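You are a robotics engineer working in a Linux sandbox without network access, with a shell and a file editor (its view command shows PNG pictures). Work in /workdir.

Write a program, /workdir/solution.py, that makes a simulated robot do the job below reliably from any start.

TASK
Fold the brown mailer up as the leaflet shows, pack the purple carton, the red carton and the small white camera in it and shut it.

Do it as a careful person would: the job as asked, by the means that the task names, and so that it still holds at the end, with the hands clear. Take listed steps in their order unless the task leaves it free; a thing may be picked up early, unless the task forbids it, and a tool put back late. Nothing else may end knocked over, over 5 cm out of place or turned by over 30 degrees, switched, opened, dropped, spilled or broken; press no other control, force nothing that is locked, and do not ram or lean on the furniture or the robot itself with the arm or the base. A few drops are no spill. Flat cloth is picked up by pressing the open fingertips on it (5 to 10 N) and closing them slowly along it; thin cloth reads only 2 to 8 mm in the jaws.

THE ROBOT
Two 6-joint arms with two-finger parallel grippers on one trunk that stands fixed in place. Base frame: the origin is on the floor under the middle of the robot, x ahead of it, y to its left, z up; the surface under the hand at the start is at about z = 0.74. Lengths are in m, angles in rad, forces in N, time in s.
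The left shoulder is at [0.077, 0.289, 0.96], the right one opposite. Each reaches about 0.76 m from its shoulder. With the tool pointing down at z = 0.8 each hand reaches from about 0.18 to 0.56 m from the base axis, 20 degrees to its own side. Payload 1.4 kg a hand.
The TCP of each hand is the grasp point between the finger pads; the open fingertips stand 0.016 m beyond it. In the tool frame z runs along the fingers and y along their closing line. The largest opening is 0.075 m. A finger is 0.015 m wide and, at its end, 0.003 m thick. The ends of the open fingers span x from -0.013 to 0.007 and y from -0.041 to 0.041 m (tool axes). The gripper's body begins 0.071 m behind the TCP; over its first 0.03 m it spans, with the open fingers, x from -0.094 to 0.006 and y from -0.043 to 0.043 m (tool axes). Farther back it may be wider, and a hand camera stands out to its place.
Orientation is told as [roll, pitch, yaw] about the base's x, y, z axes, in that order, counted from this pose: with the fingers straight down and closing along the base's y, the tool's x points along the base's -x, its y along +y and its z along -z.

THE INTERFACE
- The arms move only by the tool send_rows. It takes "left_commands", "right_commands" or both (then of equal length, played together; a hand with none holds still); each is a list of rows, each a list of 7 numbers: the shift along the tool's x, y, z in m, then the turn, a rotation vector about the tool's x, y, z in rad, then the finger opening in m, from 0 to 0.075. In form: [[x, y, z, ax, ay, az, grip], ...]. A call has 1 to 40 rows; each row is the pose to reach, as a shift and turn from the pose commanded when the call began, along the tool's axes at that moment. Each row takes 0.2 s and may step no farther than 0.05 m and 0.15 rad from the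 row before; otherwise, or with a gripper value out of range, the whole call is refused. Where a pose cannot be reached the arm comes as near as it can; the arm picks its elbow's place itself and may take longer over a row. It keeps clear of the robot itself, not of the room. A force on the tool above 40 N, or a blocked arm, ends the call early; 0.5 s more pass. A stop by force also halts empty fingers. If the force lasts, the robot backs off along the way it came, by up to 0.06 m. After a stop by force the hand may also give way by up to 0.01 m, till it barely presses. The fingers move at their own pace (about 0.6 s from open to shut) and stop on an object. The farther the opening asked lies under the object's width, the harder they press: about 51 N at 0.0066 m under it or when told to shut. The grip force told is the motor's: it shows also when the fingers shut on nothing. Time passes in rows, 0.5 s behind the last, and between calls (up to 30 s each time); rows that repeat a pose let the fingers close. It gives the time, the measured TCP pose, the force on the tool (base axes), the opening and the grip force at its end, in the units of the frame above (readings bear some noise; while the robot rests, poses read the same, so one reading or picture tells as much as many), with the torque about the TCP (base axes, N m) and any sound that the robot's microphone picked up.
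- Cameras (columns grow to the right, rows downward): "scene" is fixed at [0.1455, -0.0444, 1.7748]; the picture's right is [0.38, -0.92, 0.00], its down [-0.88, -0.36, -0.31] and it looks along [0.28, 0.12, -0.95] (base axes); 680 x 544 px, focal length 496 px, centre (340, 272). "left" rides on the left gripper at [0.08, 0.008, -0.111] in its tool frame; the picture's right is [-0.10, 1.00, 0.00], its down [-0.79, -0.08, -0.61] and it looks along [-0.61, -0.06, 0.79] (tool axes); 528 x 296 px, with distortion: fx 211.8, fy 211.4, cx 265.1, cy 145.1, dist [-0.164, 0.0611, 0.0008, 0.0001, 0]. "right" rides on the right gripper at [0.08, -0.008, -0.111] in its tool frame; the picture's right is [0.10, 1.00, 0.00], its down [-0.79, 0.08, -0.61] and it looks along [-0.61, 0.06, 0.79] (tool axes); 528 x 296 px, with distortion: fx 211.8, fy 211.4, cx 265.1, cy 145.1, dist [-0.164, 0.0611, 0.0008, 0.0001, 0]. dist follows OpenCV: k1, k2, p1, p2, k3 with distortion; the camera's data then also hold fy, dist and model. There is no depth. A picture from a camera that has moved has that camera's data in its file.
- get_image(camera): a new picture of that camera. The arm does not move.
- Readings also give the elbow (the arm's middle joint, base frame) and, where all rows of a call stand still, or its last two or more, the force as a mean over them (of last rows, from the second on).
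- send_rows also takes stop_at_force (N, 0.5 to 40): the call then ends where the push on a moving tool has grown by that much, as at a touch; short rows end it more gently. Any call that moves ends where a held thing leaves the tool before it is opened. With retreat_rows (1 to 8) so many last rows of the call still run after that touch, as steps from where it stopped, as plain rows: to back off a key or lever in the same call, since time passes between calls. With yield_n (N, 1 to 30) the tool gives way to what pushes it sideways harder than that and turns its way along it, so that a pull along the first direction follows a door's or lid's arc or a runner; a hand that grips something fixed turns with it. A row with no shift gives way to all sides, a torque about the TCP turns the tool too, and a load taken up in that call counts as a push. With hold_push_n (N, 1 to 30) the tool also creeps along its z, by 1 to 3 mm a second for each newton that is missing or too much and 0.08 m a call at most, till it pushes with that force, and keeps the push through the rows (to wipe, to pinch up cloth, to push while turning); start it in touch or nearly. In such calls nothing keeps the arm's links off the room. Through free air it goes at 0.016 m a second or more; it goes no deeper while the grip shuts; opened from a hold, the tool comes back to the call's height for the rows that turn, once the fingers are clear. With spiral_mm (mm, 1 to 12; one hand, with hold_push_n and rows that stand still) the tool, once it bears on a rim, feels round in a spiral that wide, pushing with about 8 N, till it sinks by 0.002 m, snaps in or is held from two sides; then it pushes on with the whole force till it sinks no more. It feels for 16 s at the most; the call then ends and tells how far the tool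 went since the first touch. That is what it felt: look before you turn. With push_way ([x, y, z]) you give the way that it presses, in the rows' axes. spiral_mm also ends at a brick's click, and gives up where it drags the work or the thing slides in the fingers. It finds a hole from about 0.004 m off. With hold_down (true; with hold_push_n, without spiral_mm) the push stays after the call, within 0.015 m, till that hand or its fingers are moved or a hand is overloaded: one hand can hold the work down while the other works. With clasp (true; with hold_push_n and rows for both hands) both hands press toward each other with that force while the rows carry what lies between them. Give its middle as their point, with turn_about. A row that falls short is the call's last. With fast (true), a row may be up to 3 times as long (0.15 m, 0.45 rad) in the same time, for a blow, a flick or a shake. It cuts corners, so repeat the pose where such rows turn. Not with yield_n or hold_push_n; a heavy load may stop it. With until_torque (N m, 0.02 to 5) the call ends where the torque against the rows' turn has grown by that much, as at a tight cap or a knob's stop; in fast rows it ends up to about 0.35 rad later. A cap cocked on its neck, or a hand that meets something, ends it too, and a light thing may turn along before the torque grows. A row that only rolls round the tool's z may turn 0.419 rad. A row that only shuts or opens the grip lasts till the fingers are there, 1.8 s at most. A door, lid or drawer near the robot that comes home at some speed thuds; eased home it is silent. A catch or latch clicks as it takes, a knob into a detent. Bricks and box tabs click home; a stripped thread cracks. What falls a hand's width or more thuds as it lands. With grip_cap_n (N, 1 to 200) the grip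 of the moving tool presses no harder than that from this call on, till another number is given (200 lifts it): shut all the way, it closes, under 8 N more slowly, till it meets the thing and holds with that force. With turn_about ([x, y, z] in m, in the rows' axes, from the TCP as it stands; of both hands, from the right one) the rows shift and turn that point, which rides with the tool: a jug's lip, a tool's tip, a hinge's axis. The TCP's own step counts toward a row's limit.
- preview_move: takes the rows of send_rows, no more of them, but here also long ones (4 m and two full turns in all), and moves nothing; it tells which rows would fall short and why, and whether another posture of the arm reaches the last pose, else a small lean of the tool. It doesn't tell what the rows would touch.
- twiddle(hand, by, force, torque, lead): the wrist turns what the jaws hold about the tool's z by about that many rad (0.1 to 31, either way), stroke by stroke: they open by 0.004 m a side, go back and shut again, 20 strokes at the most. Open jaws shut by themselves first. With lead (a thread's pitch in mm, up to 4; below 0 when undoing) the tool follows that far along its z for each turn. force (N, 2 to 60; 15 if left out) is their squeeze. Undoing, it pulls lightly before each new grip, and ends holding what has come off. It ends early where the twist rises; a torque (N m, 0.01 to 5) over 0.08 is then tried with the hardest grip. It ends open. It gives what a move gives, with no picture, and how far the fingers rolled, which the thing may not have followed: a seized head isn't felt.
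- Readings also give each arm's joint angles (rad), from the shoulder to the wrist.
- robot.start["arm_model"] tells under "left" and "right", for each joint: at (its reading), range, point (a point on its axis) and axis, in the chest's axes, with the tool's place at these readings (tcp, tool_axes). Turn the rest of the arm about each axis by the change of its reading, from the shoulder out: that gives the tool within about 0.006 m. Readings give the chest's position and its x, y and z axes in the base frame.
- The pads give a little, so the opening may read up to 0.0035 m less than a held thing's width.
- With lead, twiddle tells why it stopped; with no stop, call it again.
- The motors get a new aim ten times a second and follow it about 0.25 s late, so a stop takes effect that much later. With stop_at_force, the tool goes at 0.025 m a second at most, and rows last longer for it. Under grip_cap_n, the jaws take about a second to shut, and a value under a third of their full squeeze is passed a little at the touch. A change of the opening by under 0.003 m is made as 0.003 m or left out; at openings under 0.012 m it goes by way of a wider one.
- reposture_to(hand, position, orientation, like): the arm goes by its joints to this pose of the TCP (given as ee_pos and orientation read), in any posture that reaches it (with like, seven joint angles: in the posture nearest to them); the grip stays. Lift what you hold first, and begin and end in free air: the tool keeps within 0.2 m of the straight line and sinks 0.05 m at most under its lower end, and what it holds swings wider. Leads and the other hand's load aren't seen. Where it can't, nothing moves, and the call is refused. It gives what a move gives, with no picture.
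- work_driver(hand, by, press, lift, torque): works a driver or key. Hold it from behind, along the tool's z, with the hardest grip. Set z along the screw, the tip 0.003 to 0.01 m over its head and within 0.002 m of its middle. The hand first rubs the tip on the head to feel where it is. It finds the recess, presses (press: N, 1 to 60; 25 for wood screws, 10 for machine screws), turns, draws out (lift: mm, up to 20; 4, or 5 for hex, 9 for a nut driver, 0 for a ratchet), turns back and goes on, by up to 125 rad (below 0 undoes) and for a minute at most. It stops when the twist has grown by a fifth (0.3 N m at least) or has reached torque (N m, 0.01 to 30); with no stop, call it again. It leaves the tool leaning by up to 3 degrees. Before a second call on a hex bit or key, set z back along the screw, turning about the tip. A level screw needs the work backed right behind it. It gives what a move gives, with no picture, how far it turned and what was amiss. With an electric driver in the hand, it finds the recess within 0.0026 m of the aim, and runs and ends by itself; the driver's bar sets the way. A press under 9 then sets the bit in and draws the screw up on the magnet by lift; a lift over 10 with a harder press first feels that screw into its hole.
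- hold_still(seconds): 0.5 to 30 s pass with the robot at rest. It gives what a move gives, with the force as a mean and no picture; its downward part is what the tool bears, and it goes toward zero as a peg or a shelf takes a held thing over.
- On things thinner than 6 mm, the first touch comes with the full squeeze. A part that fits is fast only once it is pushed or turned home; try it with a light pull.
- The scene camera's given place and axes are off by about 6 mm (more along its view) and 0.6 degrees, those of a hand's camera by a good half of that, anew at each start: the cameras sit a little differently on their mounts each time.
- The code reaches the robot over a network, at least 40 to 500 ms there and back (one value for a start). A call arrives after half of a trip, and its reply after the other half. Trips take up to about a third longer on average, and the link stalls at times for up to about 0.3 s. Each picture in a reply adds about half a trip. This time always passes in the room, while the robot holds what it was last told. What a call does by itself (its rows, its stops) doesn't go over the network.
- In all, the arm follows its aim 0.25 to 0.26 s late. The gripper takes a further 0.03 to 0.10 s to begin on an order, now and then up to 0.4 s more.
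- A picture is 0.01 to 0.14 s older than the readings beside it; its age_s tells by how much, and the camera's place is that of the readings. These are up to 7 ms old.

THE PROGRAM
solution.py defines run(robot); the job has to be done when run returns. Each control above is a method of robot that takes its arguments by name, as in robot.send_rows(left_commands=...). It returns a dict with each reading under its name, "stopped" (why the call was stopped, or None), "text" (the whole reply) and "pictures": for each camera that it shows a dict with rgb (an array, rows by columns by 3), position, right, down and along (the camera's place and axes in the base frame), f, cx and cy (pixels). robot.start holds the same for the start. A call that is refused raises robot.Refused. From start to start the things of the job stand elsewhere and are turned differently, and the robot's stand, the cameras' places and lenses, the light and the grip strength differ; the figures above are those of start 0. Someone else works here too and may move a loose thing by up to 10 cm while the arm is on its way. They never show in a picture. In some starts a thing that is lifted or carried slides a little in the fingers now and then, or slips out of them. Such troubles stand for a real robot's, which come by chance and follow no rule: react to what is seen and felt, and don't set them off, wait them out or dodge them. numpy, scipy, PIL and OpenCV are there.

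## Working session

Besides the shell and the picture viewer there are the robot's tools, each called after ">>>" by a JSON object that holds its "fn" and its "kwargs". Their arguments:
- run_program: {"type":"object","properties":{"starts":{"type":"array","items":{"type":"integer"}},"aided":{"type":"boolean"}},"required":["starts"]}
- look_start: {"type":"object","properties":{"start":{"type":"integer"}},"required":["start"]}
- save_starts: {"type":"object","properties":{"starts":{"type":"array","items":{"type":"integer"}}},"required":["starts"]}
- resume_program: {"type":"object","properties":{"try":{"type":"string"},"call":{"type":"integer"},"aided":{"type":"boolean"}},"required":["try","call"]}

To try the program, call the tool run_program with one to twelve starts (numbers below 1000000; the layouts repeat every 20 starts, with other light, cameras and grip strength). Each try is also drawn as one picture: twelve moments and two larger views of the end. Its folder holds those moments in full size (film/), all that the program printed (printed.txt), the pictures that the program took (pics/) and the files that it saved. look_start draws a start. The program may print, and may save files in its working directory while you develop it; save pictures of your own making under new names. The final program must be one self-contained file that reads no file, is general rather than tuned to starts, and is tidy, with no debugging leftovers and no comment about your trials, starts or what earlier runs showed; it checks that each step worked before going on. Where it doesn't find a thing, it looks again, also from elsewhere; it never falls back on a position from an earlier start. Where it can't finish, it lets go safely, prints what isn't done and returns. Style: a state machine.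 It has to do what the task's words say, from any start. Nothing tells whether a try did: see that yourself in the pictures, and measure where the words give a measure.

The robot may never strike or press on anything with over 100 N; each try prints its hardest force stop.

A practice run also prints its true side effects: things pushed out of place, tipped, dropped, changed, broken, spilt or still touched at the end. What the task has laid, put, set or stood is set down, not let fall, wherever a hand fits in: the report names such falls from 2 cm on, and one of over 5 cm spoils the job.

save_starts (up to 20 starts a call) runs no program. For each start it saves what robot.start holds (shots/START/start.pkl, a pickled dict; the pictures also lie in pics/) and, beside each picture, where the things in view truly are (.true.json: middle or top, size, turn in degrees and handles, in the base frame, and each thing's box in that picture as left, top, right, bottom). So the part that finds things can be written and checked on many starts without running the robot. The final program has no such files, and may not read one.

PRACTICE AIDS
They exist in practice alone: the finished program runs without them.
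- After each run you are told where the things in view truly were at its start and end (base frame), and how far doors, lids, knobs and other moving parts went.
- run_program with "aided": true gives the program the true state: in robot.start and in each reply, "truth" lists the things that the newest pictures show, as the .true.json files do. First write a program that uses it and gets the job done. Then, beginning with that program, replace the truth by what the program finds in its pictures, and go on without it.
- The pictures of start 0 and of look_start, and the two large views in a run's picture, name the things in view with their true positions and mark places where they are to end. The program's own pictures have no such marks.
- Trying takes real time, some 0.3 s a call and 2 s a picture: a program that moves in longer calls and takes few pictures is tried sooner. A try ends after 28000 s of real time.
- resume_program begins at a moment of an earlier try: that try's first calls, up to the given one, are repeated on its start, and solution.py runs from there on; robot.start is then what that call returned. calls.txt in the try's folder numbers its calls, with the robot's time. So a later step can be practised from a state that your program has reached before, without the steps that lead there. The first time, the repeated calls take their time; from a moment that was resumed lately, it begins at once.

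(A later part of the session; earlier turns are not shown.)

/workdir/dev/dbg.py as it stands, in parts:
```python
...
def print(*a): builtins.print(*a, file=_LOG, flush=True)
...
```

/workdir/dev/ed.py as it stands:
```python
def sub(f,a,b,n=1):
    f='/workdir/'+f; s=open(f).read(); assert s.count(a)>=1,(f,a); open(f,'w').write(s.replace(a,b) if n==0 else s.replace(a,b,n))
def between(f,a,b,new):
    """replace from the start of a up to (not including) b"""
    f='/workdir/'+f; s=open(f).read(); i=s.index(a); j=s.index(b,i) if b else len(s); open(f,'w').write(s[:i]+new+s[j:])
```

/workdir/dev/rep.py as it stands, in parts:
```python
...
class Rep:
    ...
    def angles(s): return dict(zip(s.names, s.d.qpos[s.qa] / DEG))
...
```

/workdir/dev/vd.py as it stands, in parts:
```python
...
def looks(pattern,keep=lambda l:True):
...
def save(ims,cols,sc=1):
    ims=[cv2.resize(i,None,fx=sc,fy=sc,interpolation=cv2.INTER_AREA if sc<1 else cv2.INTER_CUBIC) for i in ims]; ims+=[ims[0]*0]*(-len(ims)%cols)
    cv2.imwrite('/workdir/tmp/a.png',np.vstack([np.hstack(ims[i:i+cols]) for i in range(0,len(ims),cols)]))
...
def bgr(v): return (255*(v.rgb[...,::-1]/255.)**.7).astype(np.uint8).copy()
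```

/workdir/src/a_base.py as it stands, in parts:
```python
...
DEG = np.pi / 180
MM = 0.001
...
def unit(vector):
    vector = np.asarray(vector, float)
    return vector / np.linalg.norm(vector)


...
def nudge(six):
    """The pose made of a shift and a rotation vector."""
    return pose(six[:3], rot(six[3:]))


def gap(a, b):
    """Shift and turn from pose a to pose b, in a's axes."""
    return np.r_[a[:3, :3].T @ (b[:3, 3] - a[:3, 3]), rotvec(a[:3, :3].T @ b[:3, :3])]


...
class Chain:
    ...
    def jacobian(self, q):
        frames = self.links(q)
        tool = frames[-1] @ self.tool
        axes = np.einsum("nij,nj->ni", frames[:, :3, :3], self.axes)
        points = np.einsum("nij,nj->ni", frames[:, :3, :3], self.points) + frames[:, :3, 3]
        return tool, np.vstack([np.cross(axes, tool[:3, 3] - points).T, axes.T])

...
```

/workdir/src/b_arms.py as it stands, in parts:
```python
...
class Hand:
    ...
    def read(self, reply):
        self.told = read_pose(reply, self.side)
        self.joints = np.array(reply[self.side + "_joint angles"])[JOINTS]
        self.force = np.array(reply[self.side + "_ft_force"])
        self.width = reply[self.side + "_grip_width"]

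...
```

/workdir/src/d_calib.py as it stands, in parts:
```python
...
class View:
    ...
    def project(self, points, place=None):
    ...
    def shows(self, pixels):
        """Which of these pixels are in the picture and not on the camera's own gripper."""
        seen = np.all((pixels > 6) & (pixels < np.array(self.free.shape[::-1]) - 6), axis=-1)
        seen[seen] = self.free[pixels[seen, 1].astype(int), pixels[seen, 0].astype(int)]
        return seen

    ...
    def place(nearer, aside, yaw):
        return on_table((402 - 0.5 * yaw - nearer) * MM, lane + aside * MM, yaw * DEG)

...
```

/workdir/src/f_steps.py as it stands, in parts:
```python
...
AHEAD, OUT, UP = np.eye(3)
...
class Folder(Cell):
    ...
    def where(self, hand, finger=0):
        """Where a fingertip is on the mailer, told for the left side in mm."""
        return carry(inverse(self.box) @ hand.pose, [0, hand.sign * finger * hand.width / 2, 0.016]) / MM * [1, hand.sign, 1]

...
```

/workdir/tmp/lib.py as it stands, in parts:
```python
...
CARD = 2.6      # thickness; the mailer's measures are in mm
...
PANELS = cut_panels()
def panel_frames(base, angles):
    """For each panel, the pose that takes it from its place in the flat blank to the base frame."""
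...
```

View /workdir/tmp/a.png

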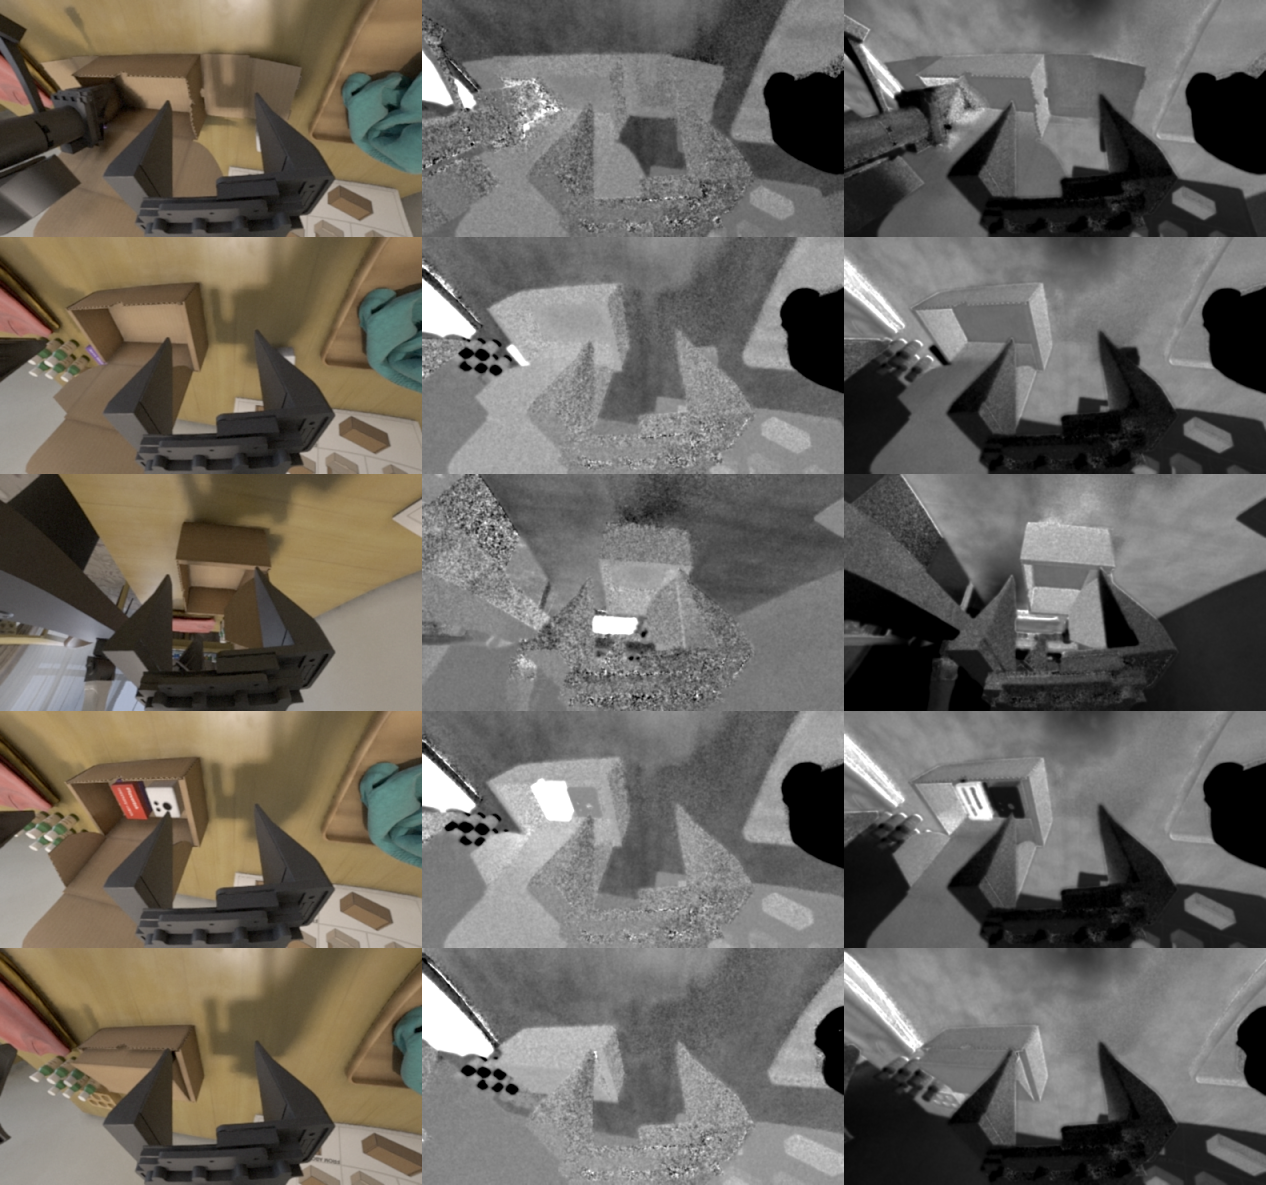

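```bash
cd /workdir && cat > src/d_fit.py <<'E'


# ---------------------------------------------------------------- seeing the folded mailer

def panel_edges():
    """Points along each panel's outline in the flat blank: the panel's number, the point and the outward direction."""
    numbers, points, outward = [], [], []
    for number, (*_, outline) in enumerate(PANELS.values()):
        for a, b in zip(outline, np.roll(outline, -1, axis=0)):
            count = round(np.linalg.norm(b - a) / 0.005)
            for share in (np.arange(count) + 0.5) / max(count, 1):
                numbers.append(number)
                points.append([*(a + share * (b - a)), CARD / 2 * MM])
                outward.append(unit([b[1] - a[1], a[0] - b[0], 0]))
    return np.array(numbers), np.array(points), np.array(outward)


def panel_chart():
    """For each panel, the square millimetres of the flat blank that it covers."""
    chart = np.zeros((len(PANELS), 640, 640), np.uint8)
    for layer, (*_, outline) in zip(chart, PANELS.values()):
        cv2.fillPoly(layer, [np.round(outline[:, ::-1] / MM + 300).astype(np.int32)], 1)
    return chart > 0


EDGE_PANEL, EDGE_POINT, EDGE_OUT = panel_edges()
CHART = panel_chart()


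def first_hits(frames, origin, points):
    """The panel that the ray to each point meets first, or -1, and how far along the way to the point that is."""
    start = np.einsum("pi,pij->pj", origin - frames[:, :3, 3], frames[:, :3, :3])[:, None]
    rays = (points - origin) @ frames[:, :3, :3]
    share = (CARD / 2 * MM - start[..., 2]) / (rays[..., 2] + 1e-12)
    cells = np.clip((start[..., :2] + share[..., None] * rays[..., :2]) / MM + 300.5, 0, 639).astype(int)
    share = np.where(CHART[np.arange(len(frames))[:, None], cells[..., 0], cells[..., 1]] & (share > 0), share, np.inf)
    return np.where(np.isfinite(share.min(axis=0)), share.argmin(axis=0), -1), share.min(axis=0)


class Evidence:
    """How well a picture bears out the edges that the mailer would show in it."""

    def __init__(self, view, other=None):
        self.view = view
        self.images = {blur: cv2.GaussianBlur(np.dstack([view.warmth, view.light]), (0, 0), blur) for blur in (0.7, 2.5)}

    def edges(self, box, angles):
        """Pixels, normals and lengths of the edges in view, which of them stand against the room, and by how much their inner side is darker."""
        view, frames = self.view, panel_frames(box, angles)
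        frames = np.array([frames[name] for name in PANELS])
        origin, turns = view.place[:3, 3], frames[EDGE_PANEL, :3, :3]
        points = np.einsum("nij,nj->ni", turns, EDGE_POINT) + frames[EDGE_PANEL, :3, 3]
        seen = view.shows(view.project(points))
        own, points, outward, turns = EDGE_PANEL[seen], points[seen], np.einsum("nij,nj->ni", turns[seen], EDGE_OUT[seen]), turns[seen]
        facing = frames[:, :3, 2] * np.sign(((origin - frames[:, :3, 3]) * frames[:, :3, 2]).sum(axis=1))[:, None]
        facing = np.vstack([facing, UP])
        distance = np.linalg.norm(points - origin, axis=1)[:, None]
        across = np.cross(np.cross(outward, turns[:, :, 2]), points - origin) / distance
        length = np.linalg.norm(across, axis=1)[:, None] + 1e-9
        across *= np.sign((across * outward).sum(axis=1))[:, None] / length
        aside = across * distance * 0.009
        (inner, outer), (_, beyond) = (np.split(part, 2) for part in first_hits(frames, origin, np.vstack([points - aside, points + aside])))
        joined = np.abs(beyond - 1) < 0.035
        alike = (facing[own] * facing[outer]).sum(axis=1) > 0.93
        shown = (inner == own) & np.where(joined, ~alike, beyond > 1)
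        rim = facing[own] * np.sign((facing[own] * across).sum(axis=1))[:, None]
        points = points + CARD / 2 * MM * np.where(joined[:, None], facing[own] + facing[outer], rim)
        pixels = view.project(points[shown])
        normals = view.project((points + aside)[shown]) - pixels
        weights = (length / distance)[:, 0] * np.where(joined, 0.5, 1) * 0.25
        darker = facing[outer, 2].clip(0) - facing[own, 2].clip(0)
        return pixels, normals / np.linalg.norm(normals, axis=1)[:, None], weights[shown], (outer < 0)[shown], darker[shown]

    def scores(self, box, angles, blur):
        pixels, normals, weights, free, darker = self.edges(box, angles)
        if not len(pixels):
            return pixels, weights, weights
        lines = np.float32(pixels + np.array([-1, 1])[:, None, None] * normals * (1 + blur))
        inside, outside = cv2.remap(self.images[blur], lines[..., 0], lines[..., 1], cv2.INTER_LINEAR)
        warmth, light = (inside - outside).T
        shaded = np.abs(darker) > 0.25
        colour = np.tanh(warmth / 0.09)
        shade = np.tanh(np.where(shaded, -np.sign(darker) * light, np.abs(light)) / 0.35)
        return pixels, weights, np.where(free, np.where(shaded, 0.5 * colour + 0.7 * shade, colour), shade) - 0.2

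    def score(self, box, angles, blur):
        _, weights, scores = self.scores(box, angles, blur)
        return weights @ scores
E
cat > tmp/v2.py <<'E'
exec(open('/workdir/dev/vd.py').read())
ims=[]
for o in looks('071_start15'):
    if int(o.name.split(':')[1]) in (21,26,27,41,42,47,48,60,62):
        E=Evidence(o.view); t=time.time(); px,w,s=E.scores(o.box,o.angles,.7); t=time.time()-t
        im=cv2.resize(bgr(o.view),None,fx=2,fy=2,interpolation=cv2.INTER_CUBIC)
        for p,x in zip(px,s): cv2.circle(im,tuple(np.round(p*2+.5).astype(int)),1,(0,255,0) if x>.15 else (0,255,255) if x>-.1 else (0,0,255),-1)
        ims.append(im[:420,130:760]); print(o.name,len(px),'%.0f of %.0f'%(w@s,w.sum()),'%.1f ms'%(t*1000))
save(ims,3,.68)
E
python3 tmp/v2.py
```

```text
071_15:21 341 63 of 200 2.8 ms
071_15:26 407 95 of 231 2.2 ms
071_15:27 236 43 of 140 1.9 ms
071_15:41 510 58 of 274 2.3 ms
071_15:42 374 57 of 190 2.0 ms
071_15:47 465 80 of 231 2.2 ms
071_15:48 320 66 of 166 2.0 ms
071_15:60 508 123 of 250 2.2 ms
071_15:62 304 48 of 127 2.2 ms
```

View /workdir/tmp/a.png

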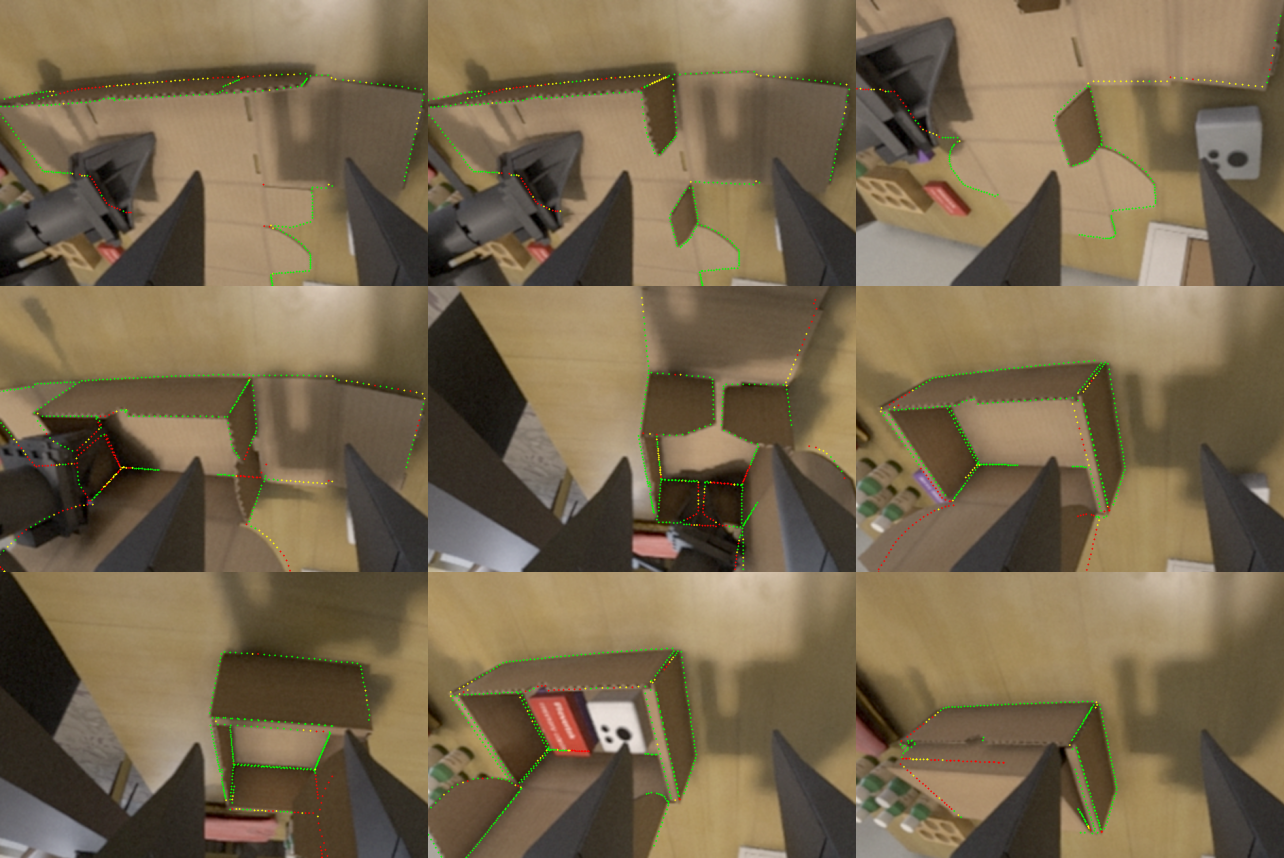

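```bash
cd /workdir && cat >> src/d_fit.py <<'E'


def climb(score, values, steps, blur):
    """Change one value at a time by its step for as long as that raises the score."""
    values, best = np.array(values, float), score(values, blur)
    for _ in range(12):
        start = best
        for change in np.diag(steps):
            for way in (change, -change):
                before = best
                while (trial := score(values + way, blur)) > best:
                    values, best = values + way, trial
                if best > before:
                    break
        if best == start:
            break
    return values


def fit_mailer(pictures, box, angles, sought, reach):
    """The mailer's pose, within reach mm of the one expected, and its angles, and the share of its edges that the pictures bear out."""
    loose = list(dict.fromkeys([*sought, *(name for name in LOOSE if angles.get(name))]))
    expected = np.array([0, 0, 0, *(angles.get(name, 0) for name in loose)])

    def shape(values):
        return box @ nudge([values[0] * MM, values[1] * MM, 0, 0, 0, values[2] * DEG]), {**angles, **dict(zip(loose, values[3:]))}

    def score(values, blur):
        return sum(picture.score(*shape(values), blur) for picture in pictures) - 0.02 * np.abs(values - expected).sum()

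    def best(options, count=1):
        return sorted(options, key=lambda values: -score(values, 2.5))[:count]

    def refine(values):
        for name in sought:
            at = np.arange(len(values)) == 3 + loose.index(name)
            values, = best(np.where(at, angle, values) for angle in range(0, 121, 4))
        for size, blur in ((2, 2.5), (1, 0.7), (0.4, 0.7)):
            values = climb(score, values, size * np.array([1, 1, 0.5] + [1.5] * len(loose)), blur)
        return values

    shifts = np.arange(-reach, reach + 1, 6)
    turns = np.arange(-(reach // 20), reach // 20 + 1) * 5
    starts = best((np.r_[place, expected[3:]] for place in product(shifts, shifts, turns)), 1 + reach // 30)
    values = max(map(refine, starts), key=lambda values: score(values, 0.7))
    weights, scores = np.hstack([picture.scores(*shape(values), 0.7)[1:] for picture in pictures])
    return *shape(values), weights @ scores / max(weights.sum(), 60)
E
PYTHONPATH=dev python3 - <<'E'
from ed import *
sub('src/d_fit.py','CHART = panel_chart()\n','CHART = panel_chart()\nLOOSE = ("front", "back", "lid", "tuck", "left wing", "right wing")     # once folded, these shift a little on their own\n')
E
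cat > tmp/v3.py <<'E'
exec(open('/workdir/dev/vd.py').read())
from multiprocessing import Pool
def job(group):
    o=group[0]; rng=np.random.default_rng(1); st=o.l['state']
    ang={k:(round(v/5)*5 if abs(v)>3 else 0) for k,v in o.angles.items()}; names=[n for n in o.l['names'] if 'inner' not in n]
    if ang.get('back'): ang['lid']=ang.get('lid') or .1
    for n in names: ang[n]=90
    t=time.time(); b,a,q=fit_mailer([Evidence(x.view) for x in group],o.box@nudge([*rng.normal(0,.003,2),0,0,0,rng.normal(0,.015)]),ang,names,12)
    e=gap(o.box,b)[[0,1,5]]*[1000,1000*o.hand.sign,57.3]
    return st,'+'.join(x.l['tag'] for x in group),o.name,e,q,{n.replace('left ','').replace('right ',''):a[n]-o.angles.get(n,np.nan) for n in names},time.time()-t
G=[]
for o in looks(sys.argv[1],lambda l:l['tag'] in 'ABC'):
    if o.l['tag']=='A': G.append([o])
    else: G.append(G[-1]+[o])
R=Pool(2).map(job,G); by={}
for r in R: by.setdefault(r[:2],[]).append(r)
for k,v in by.items():
    e=np.array([r[3] for r in v]); w=np.abs(e*[1,1,2]).max(1).argmax()
    print('%-13s%-4s n%d'%(*k,len(v)),'mean',e.mean(0),'sd',e.std(0),'worst',v[w][2],e[w],'q%.2f-%.2f'%(min(r[4] for r in v),max(r[4] for r in v)),{n:np.round([r[5][n] for r in v]).tolist() for n in v[0][5]} or '','%.1fs'%np.mean([r[6] for r in v]))
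E
OMP_NUM_THREADS=1 python3 tmp/v3.py '0[67][178]' | sed 's/\.0,/,/g; s/\.0\]/]/g; s/  */ /g'
```

```text
Traceback (most recent call last):
  File "/workdir/tmp/v3.py", line 15, in <module>
    R=Pool(2).map(job,G); by={}
_pickle.PicklingError: Can't pickle <class 'Hand'>: attribute lookup Hand on builtins failed
```

```bash
cd /workdir && sed -i 's/^def job(group):/def job(i):\n    group=G[i]/; s/map(job,G)/map(job,range(len(G)))/' tmp/v3.py && time OMP_NUM_THREADS=1 python3 tmp/v3.py '0[67][178]' | sed 's/\.0,/,/g; s/\.0\]/]/g; s/  */ /g'
```

```text
crease_side A n10 mean [-0.6 1.1 0.1] sd [1.3 0.5 0.1] worst 071_4:29 [-2.9 1.6 0.3] q0.23-0.42 0.1s
front_wall A n5 mean [-5.4 1.5 -0.1] sd [2.7 0.3 0.5] worst 071_12:23 [-9.5 1.6 0.6] q0.20-0.40 {'front': [1, 5, 6, 1, 2]} 0.2s
front_wall A+C n5 mean [-1.1 0.7 -0.1] sd [0.6 0.3 0.4] worst 067_1:21 [-1.8 0.9 -0.4] q0.28-0.40 {'front': [0, -0, -1, 1, 0]} 0.4s
front_ear A n10 mean [-1.8 1.4 0.2] sd [0.7 0.5 0.6] worst 071_12:25 [-2.9 2. 1.8] q0.23-0.43 {'front ear': [-1, -0, 0, -0, -0, 1, 0, 0, 0, 0]} 0.2s
front_ear A+C n10 mean [-1.3 0.8 0.2] sd [0.6 0.4 0.6] worst 071_12:25 [-2.5 1.6 1.6] q0.20-0.44 {'front ear': [-0, -1, -0, -0, 1, 2, 0, 0, -0, -1]} 0.5s
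back_ear A n10 mean [-1.2 -0.4 0.2] sd [0.8 0.7 0.4] worst 071_12:31 [-2.8 -0.8 0.8] q0.28-0.47 {'back ear': [-0, -74, -1, -70, -1, -72, 0, -73, -0, -73]} 0.2s
back_ear A+B n10 mean [-0.3 0.8 0.1] sd [0.5 0.5 0.3] worst 071_4:36 [-0.1 1.7 0.1] q0.22-0.47 {'back ear': [-1, -73, -0, -72, -2, -72, -1, -72, -0, -73]} 0.4s
change_hands A n5 mean [-1.1 0.1 0.1] sd [0.6 0.9 0.5] worst 071_4:28 [-1.9 1.7 0.3] q0.25-0.36 0.2s
back_wall A n12 mean [-1.2 0.5 0.2] sd [1. 0.7 0.5] worst 067_9:38 [-2.6 0.2 1.3] q0.23-0.39 0.2s
back_wall A+C n6 mean [-0.7 0. 0.2] sd [0.8 1. 0.5] worst 071_12:41 [ 0.1 -1.9 0.8] q0.22-0.39 {'back': [1, 0, -0, -2, -4, -3]} 0.6s
clamp A n5 mean [ 0.4 -0.5 -0.1] sd [1.2 1.1 0.5] worst 071_12:43 [ 2.4 -1.7 0.3] q0.18-0.34 {'front': [2, 1, -1, -0, 0], 'back': [-2, 1, -4, -1, -2], 'front ear': [0, -4, -6, -6, -5], 'back ear': [28, -6, 0, 22, -5]} 0.5s
clamp A+C n5 mean [ 0.4 0.3 -0.1] sd [1. 0.6 0.4] worst 071_12:43 [ 2. -0.7 0.3] q0.18-0.35 {'front': [2, 1, 0, -0, -0], 'back': [-1, 1, -1, 1, 1], 'front ear': [2, -0, 1, 0, -4], 'back ear': [27, -2, 2, 25, -4]} 1.1s
side_over A n6 mean [ 1.2 0.5 -0. ] sd [0.9 0.7 0.5] worst 071_12:46 [ 2.4 -0.5 0.8] q0.32-0.41 0.2s
move_out A n3 mean [0.5 1.2 0.4] sd [0.9 0.3 0.2] worst 071_15:45 [1.1 1.5 0.5] q0.45-0.57 0.2s
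wing A n16 mean [0.2 0.5 0.1] sd [1. 1.2 0.5] worst 068_1:11 [2.1 1.9 0.3] q0.34-0.56 0.3s
wing A+C n8 mean [0.3 0.9 0. ] sd [0.5 1. 0.7] worst 068_1:15 [-0.3 2.1 1.3] q0.40-0.53 {'wing': [-48, 2, 12, -12, -31, -56, -46, -3]} 0.7s
fill A n8 mean [ 0.6 1.3 -0.2] sd [0.4 0.8 0.7] worst 068_1:22 [ 0.5 2.5 -0. ] q0.45-0.58 0.3s
centre A n2 mean [ 1.3 -0. 0.4] sd [0.7 0.5 0.2] worst 071_15:61 [ 2.1 -0.5 0.6] q0.45-0.54 0.3s
shut A n2 mean [-1.7 0.1 -0.2] sd [1.1 1. 0.6] worst 071_12:66 [-2.8 1. 0.4] q0.53-0.54 {'lid': [-4, -6]} 0.5s
shut A+C n2 mean [-0.9 -0.2 -0.1] sd [1. 1.3 0.6] worst 071_12:66 [-2. 1.1 0.5] q0.47-0.49 {'lid': [6, -6]} 0.7s
real	0m27.667s
user	0m52.473s
sys	0m0.265s
```

```bash
cd /workdir && cat > tmp/v4.py <<'E'
exec(open('/workdir/dev/vd.py').read())
ims=[]
for a in sys.argv[1:]:
  r,ix=a.split(':')
  for o in looks(r):
    if o.name.split(':')[1] in ix.split(','):
        names=[n for n in o.l['names'] if n in PANELS]; E=Evidence(o.view); b,an,q=fit_mailer([E],o.box,o.angles,names,6); px,w,s=E.scores(b,an,.7)
        im=cv2.resize(bgr(o.view),None,fx=2,fy=2,interpolation=cv2.INTER_CUBIC)
        for p,x in zip(px,s): cv2.circle(im,tuple(np.round(p*2+.5).astype(int)),1,(0,255,0) if x>.15 else (0,255,255) if x>-.1 else (0,0,255),-1)
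        c=np.clip(np.median(px,0)*2,(300,200),(756,392)).astype(int); ims.append(im[c[1]-200:c[1]+200,c[0]-300:c[0]+300]); print(o.name,{n:(o.angles[n],round(an[n])) for n in an if n in names or abs(an[n]-o.angles[n])>2},'%.2f'%q, 'truth %.0f fit %.0f'%(E.score(o.box,o.angles,.7),E.score(b,an,.7)))
save(ims,3,.7)
E
python3 tmp/v4.py 071_start15:36,37,41 071_start12:43,66,67
```

```text
071_15:36 {'right back ear': (172.0, 99)} 0.29 truth 63 fit 76
071_15:37 {'right back ear': (99.0, 99), 'left wing': (0.1, -2), 'right wing': (0.1, -2)} 0.32 truth 44 fit 53
071_15:41 {'left back ear': (72.9, 95), 'back': (91.9, 89), 'left front ear': (92.3, 91), 'front': (92.1, 91), 'right wing': (0.1, 6)} 0.34 truth 58 fit 94
071_12:43 {'right back ear': (89.0, 92), 'right wing': (-1.3, -13), 'back': (92.1, 91), 'left wing': (0.1, 2), 'lid': (-2.2, -4), 'right front ear': (92.2, 94), 'front': (91.1, 91)} 0.33 truth 67 fit 96
071_12:66 {'lid': (91.3, 92), 'front': (89.4, 87), 'tuck': (88.4, 97)} 0.58 truth 115 fit 142
071_12:67 {'lid': (91.3, 92)} 0.50 truth 61 fit 66
```

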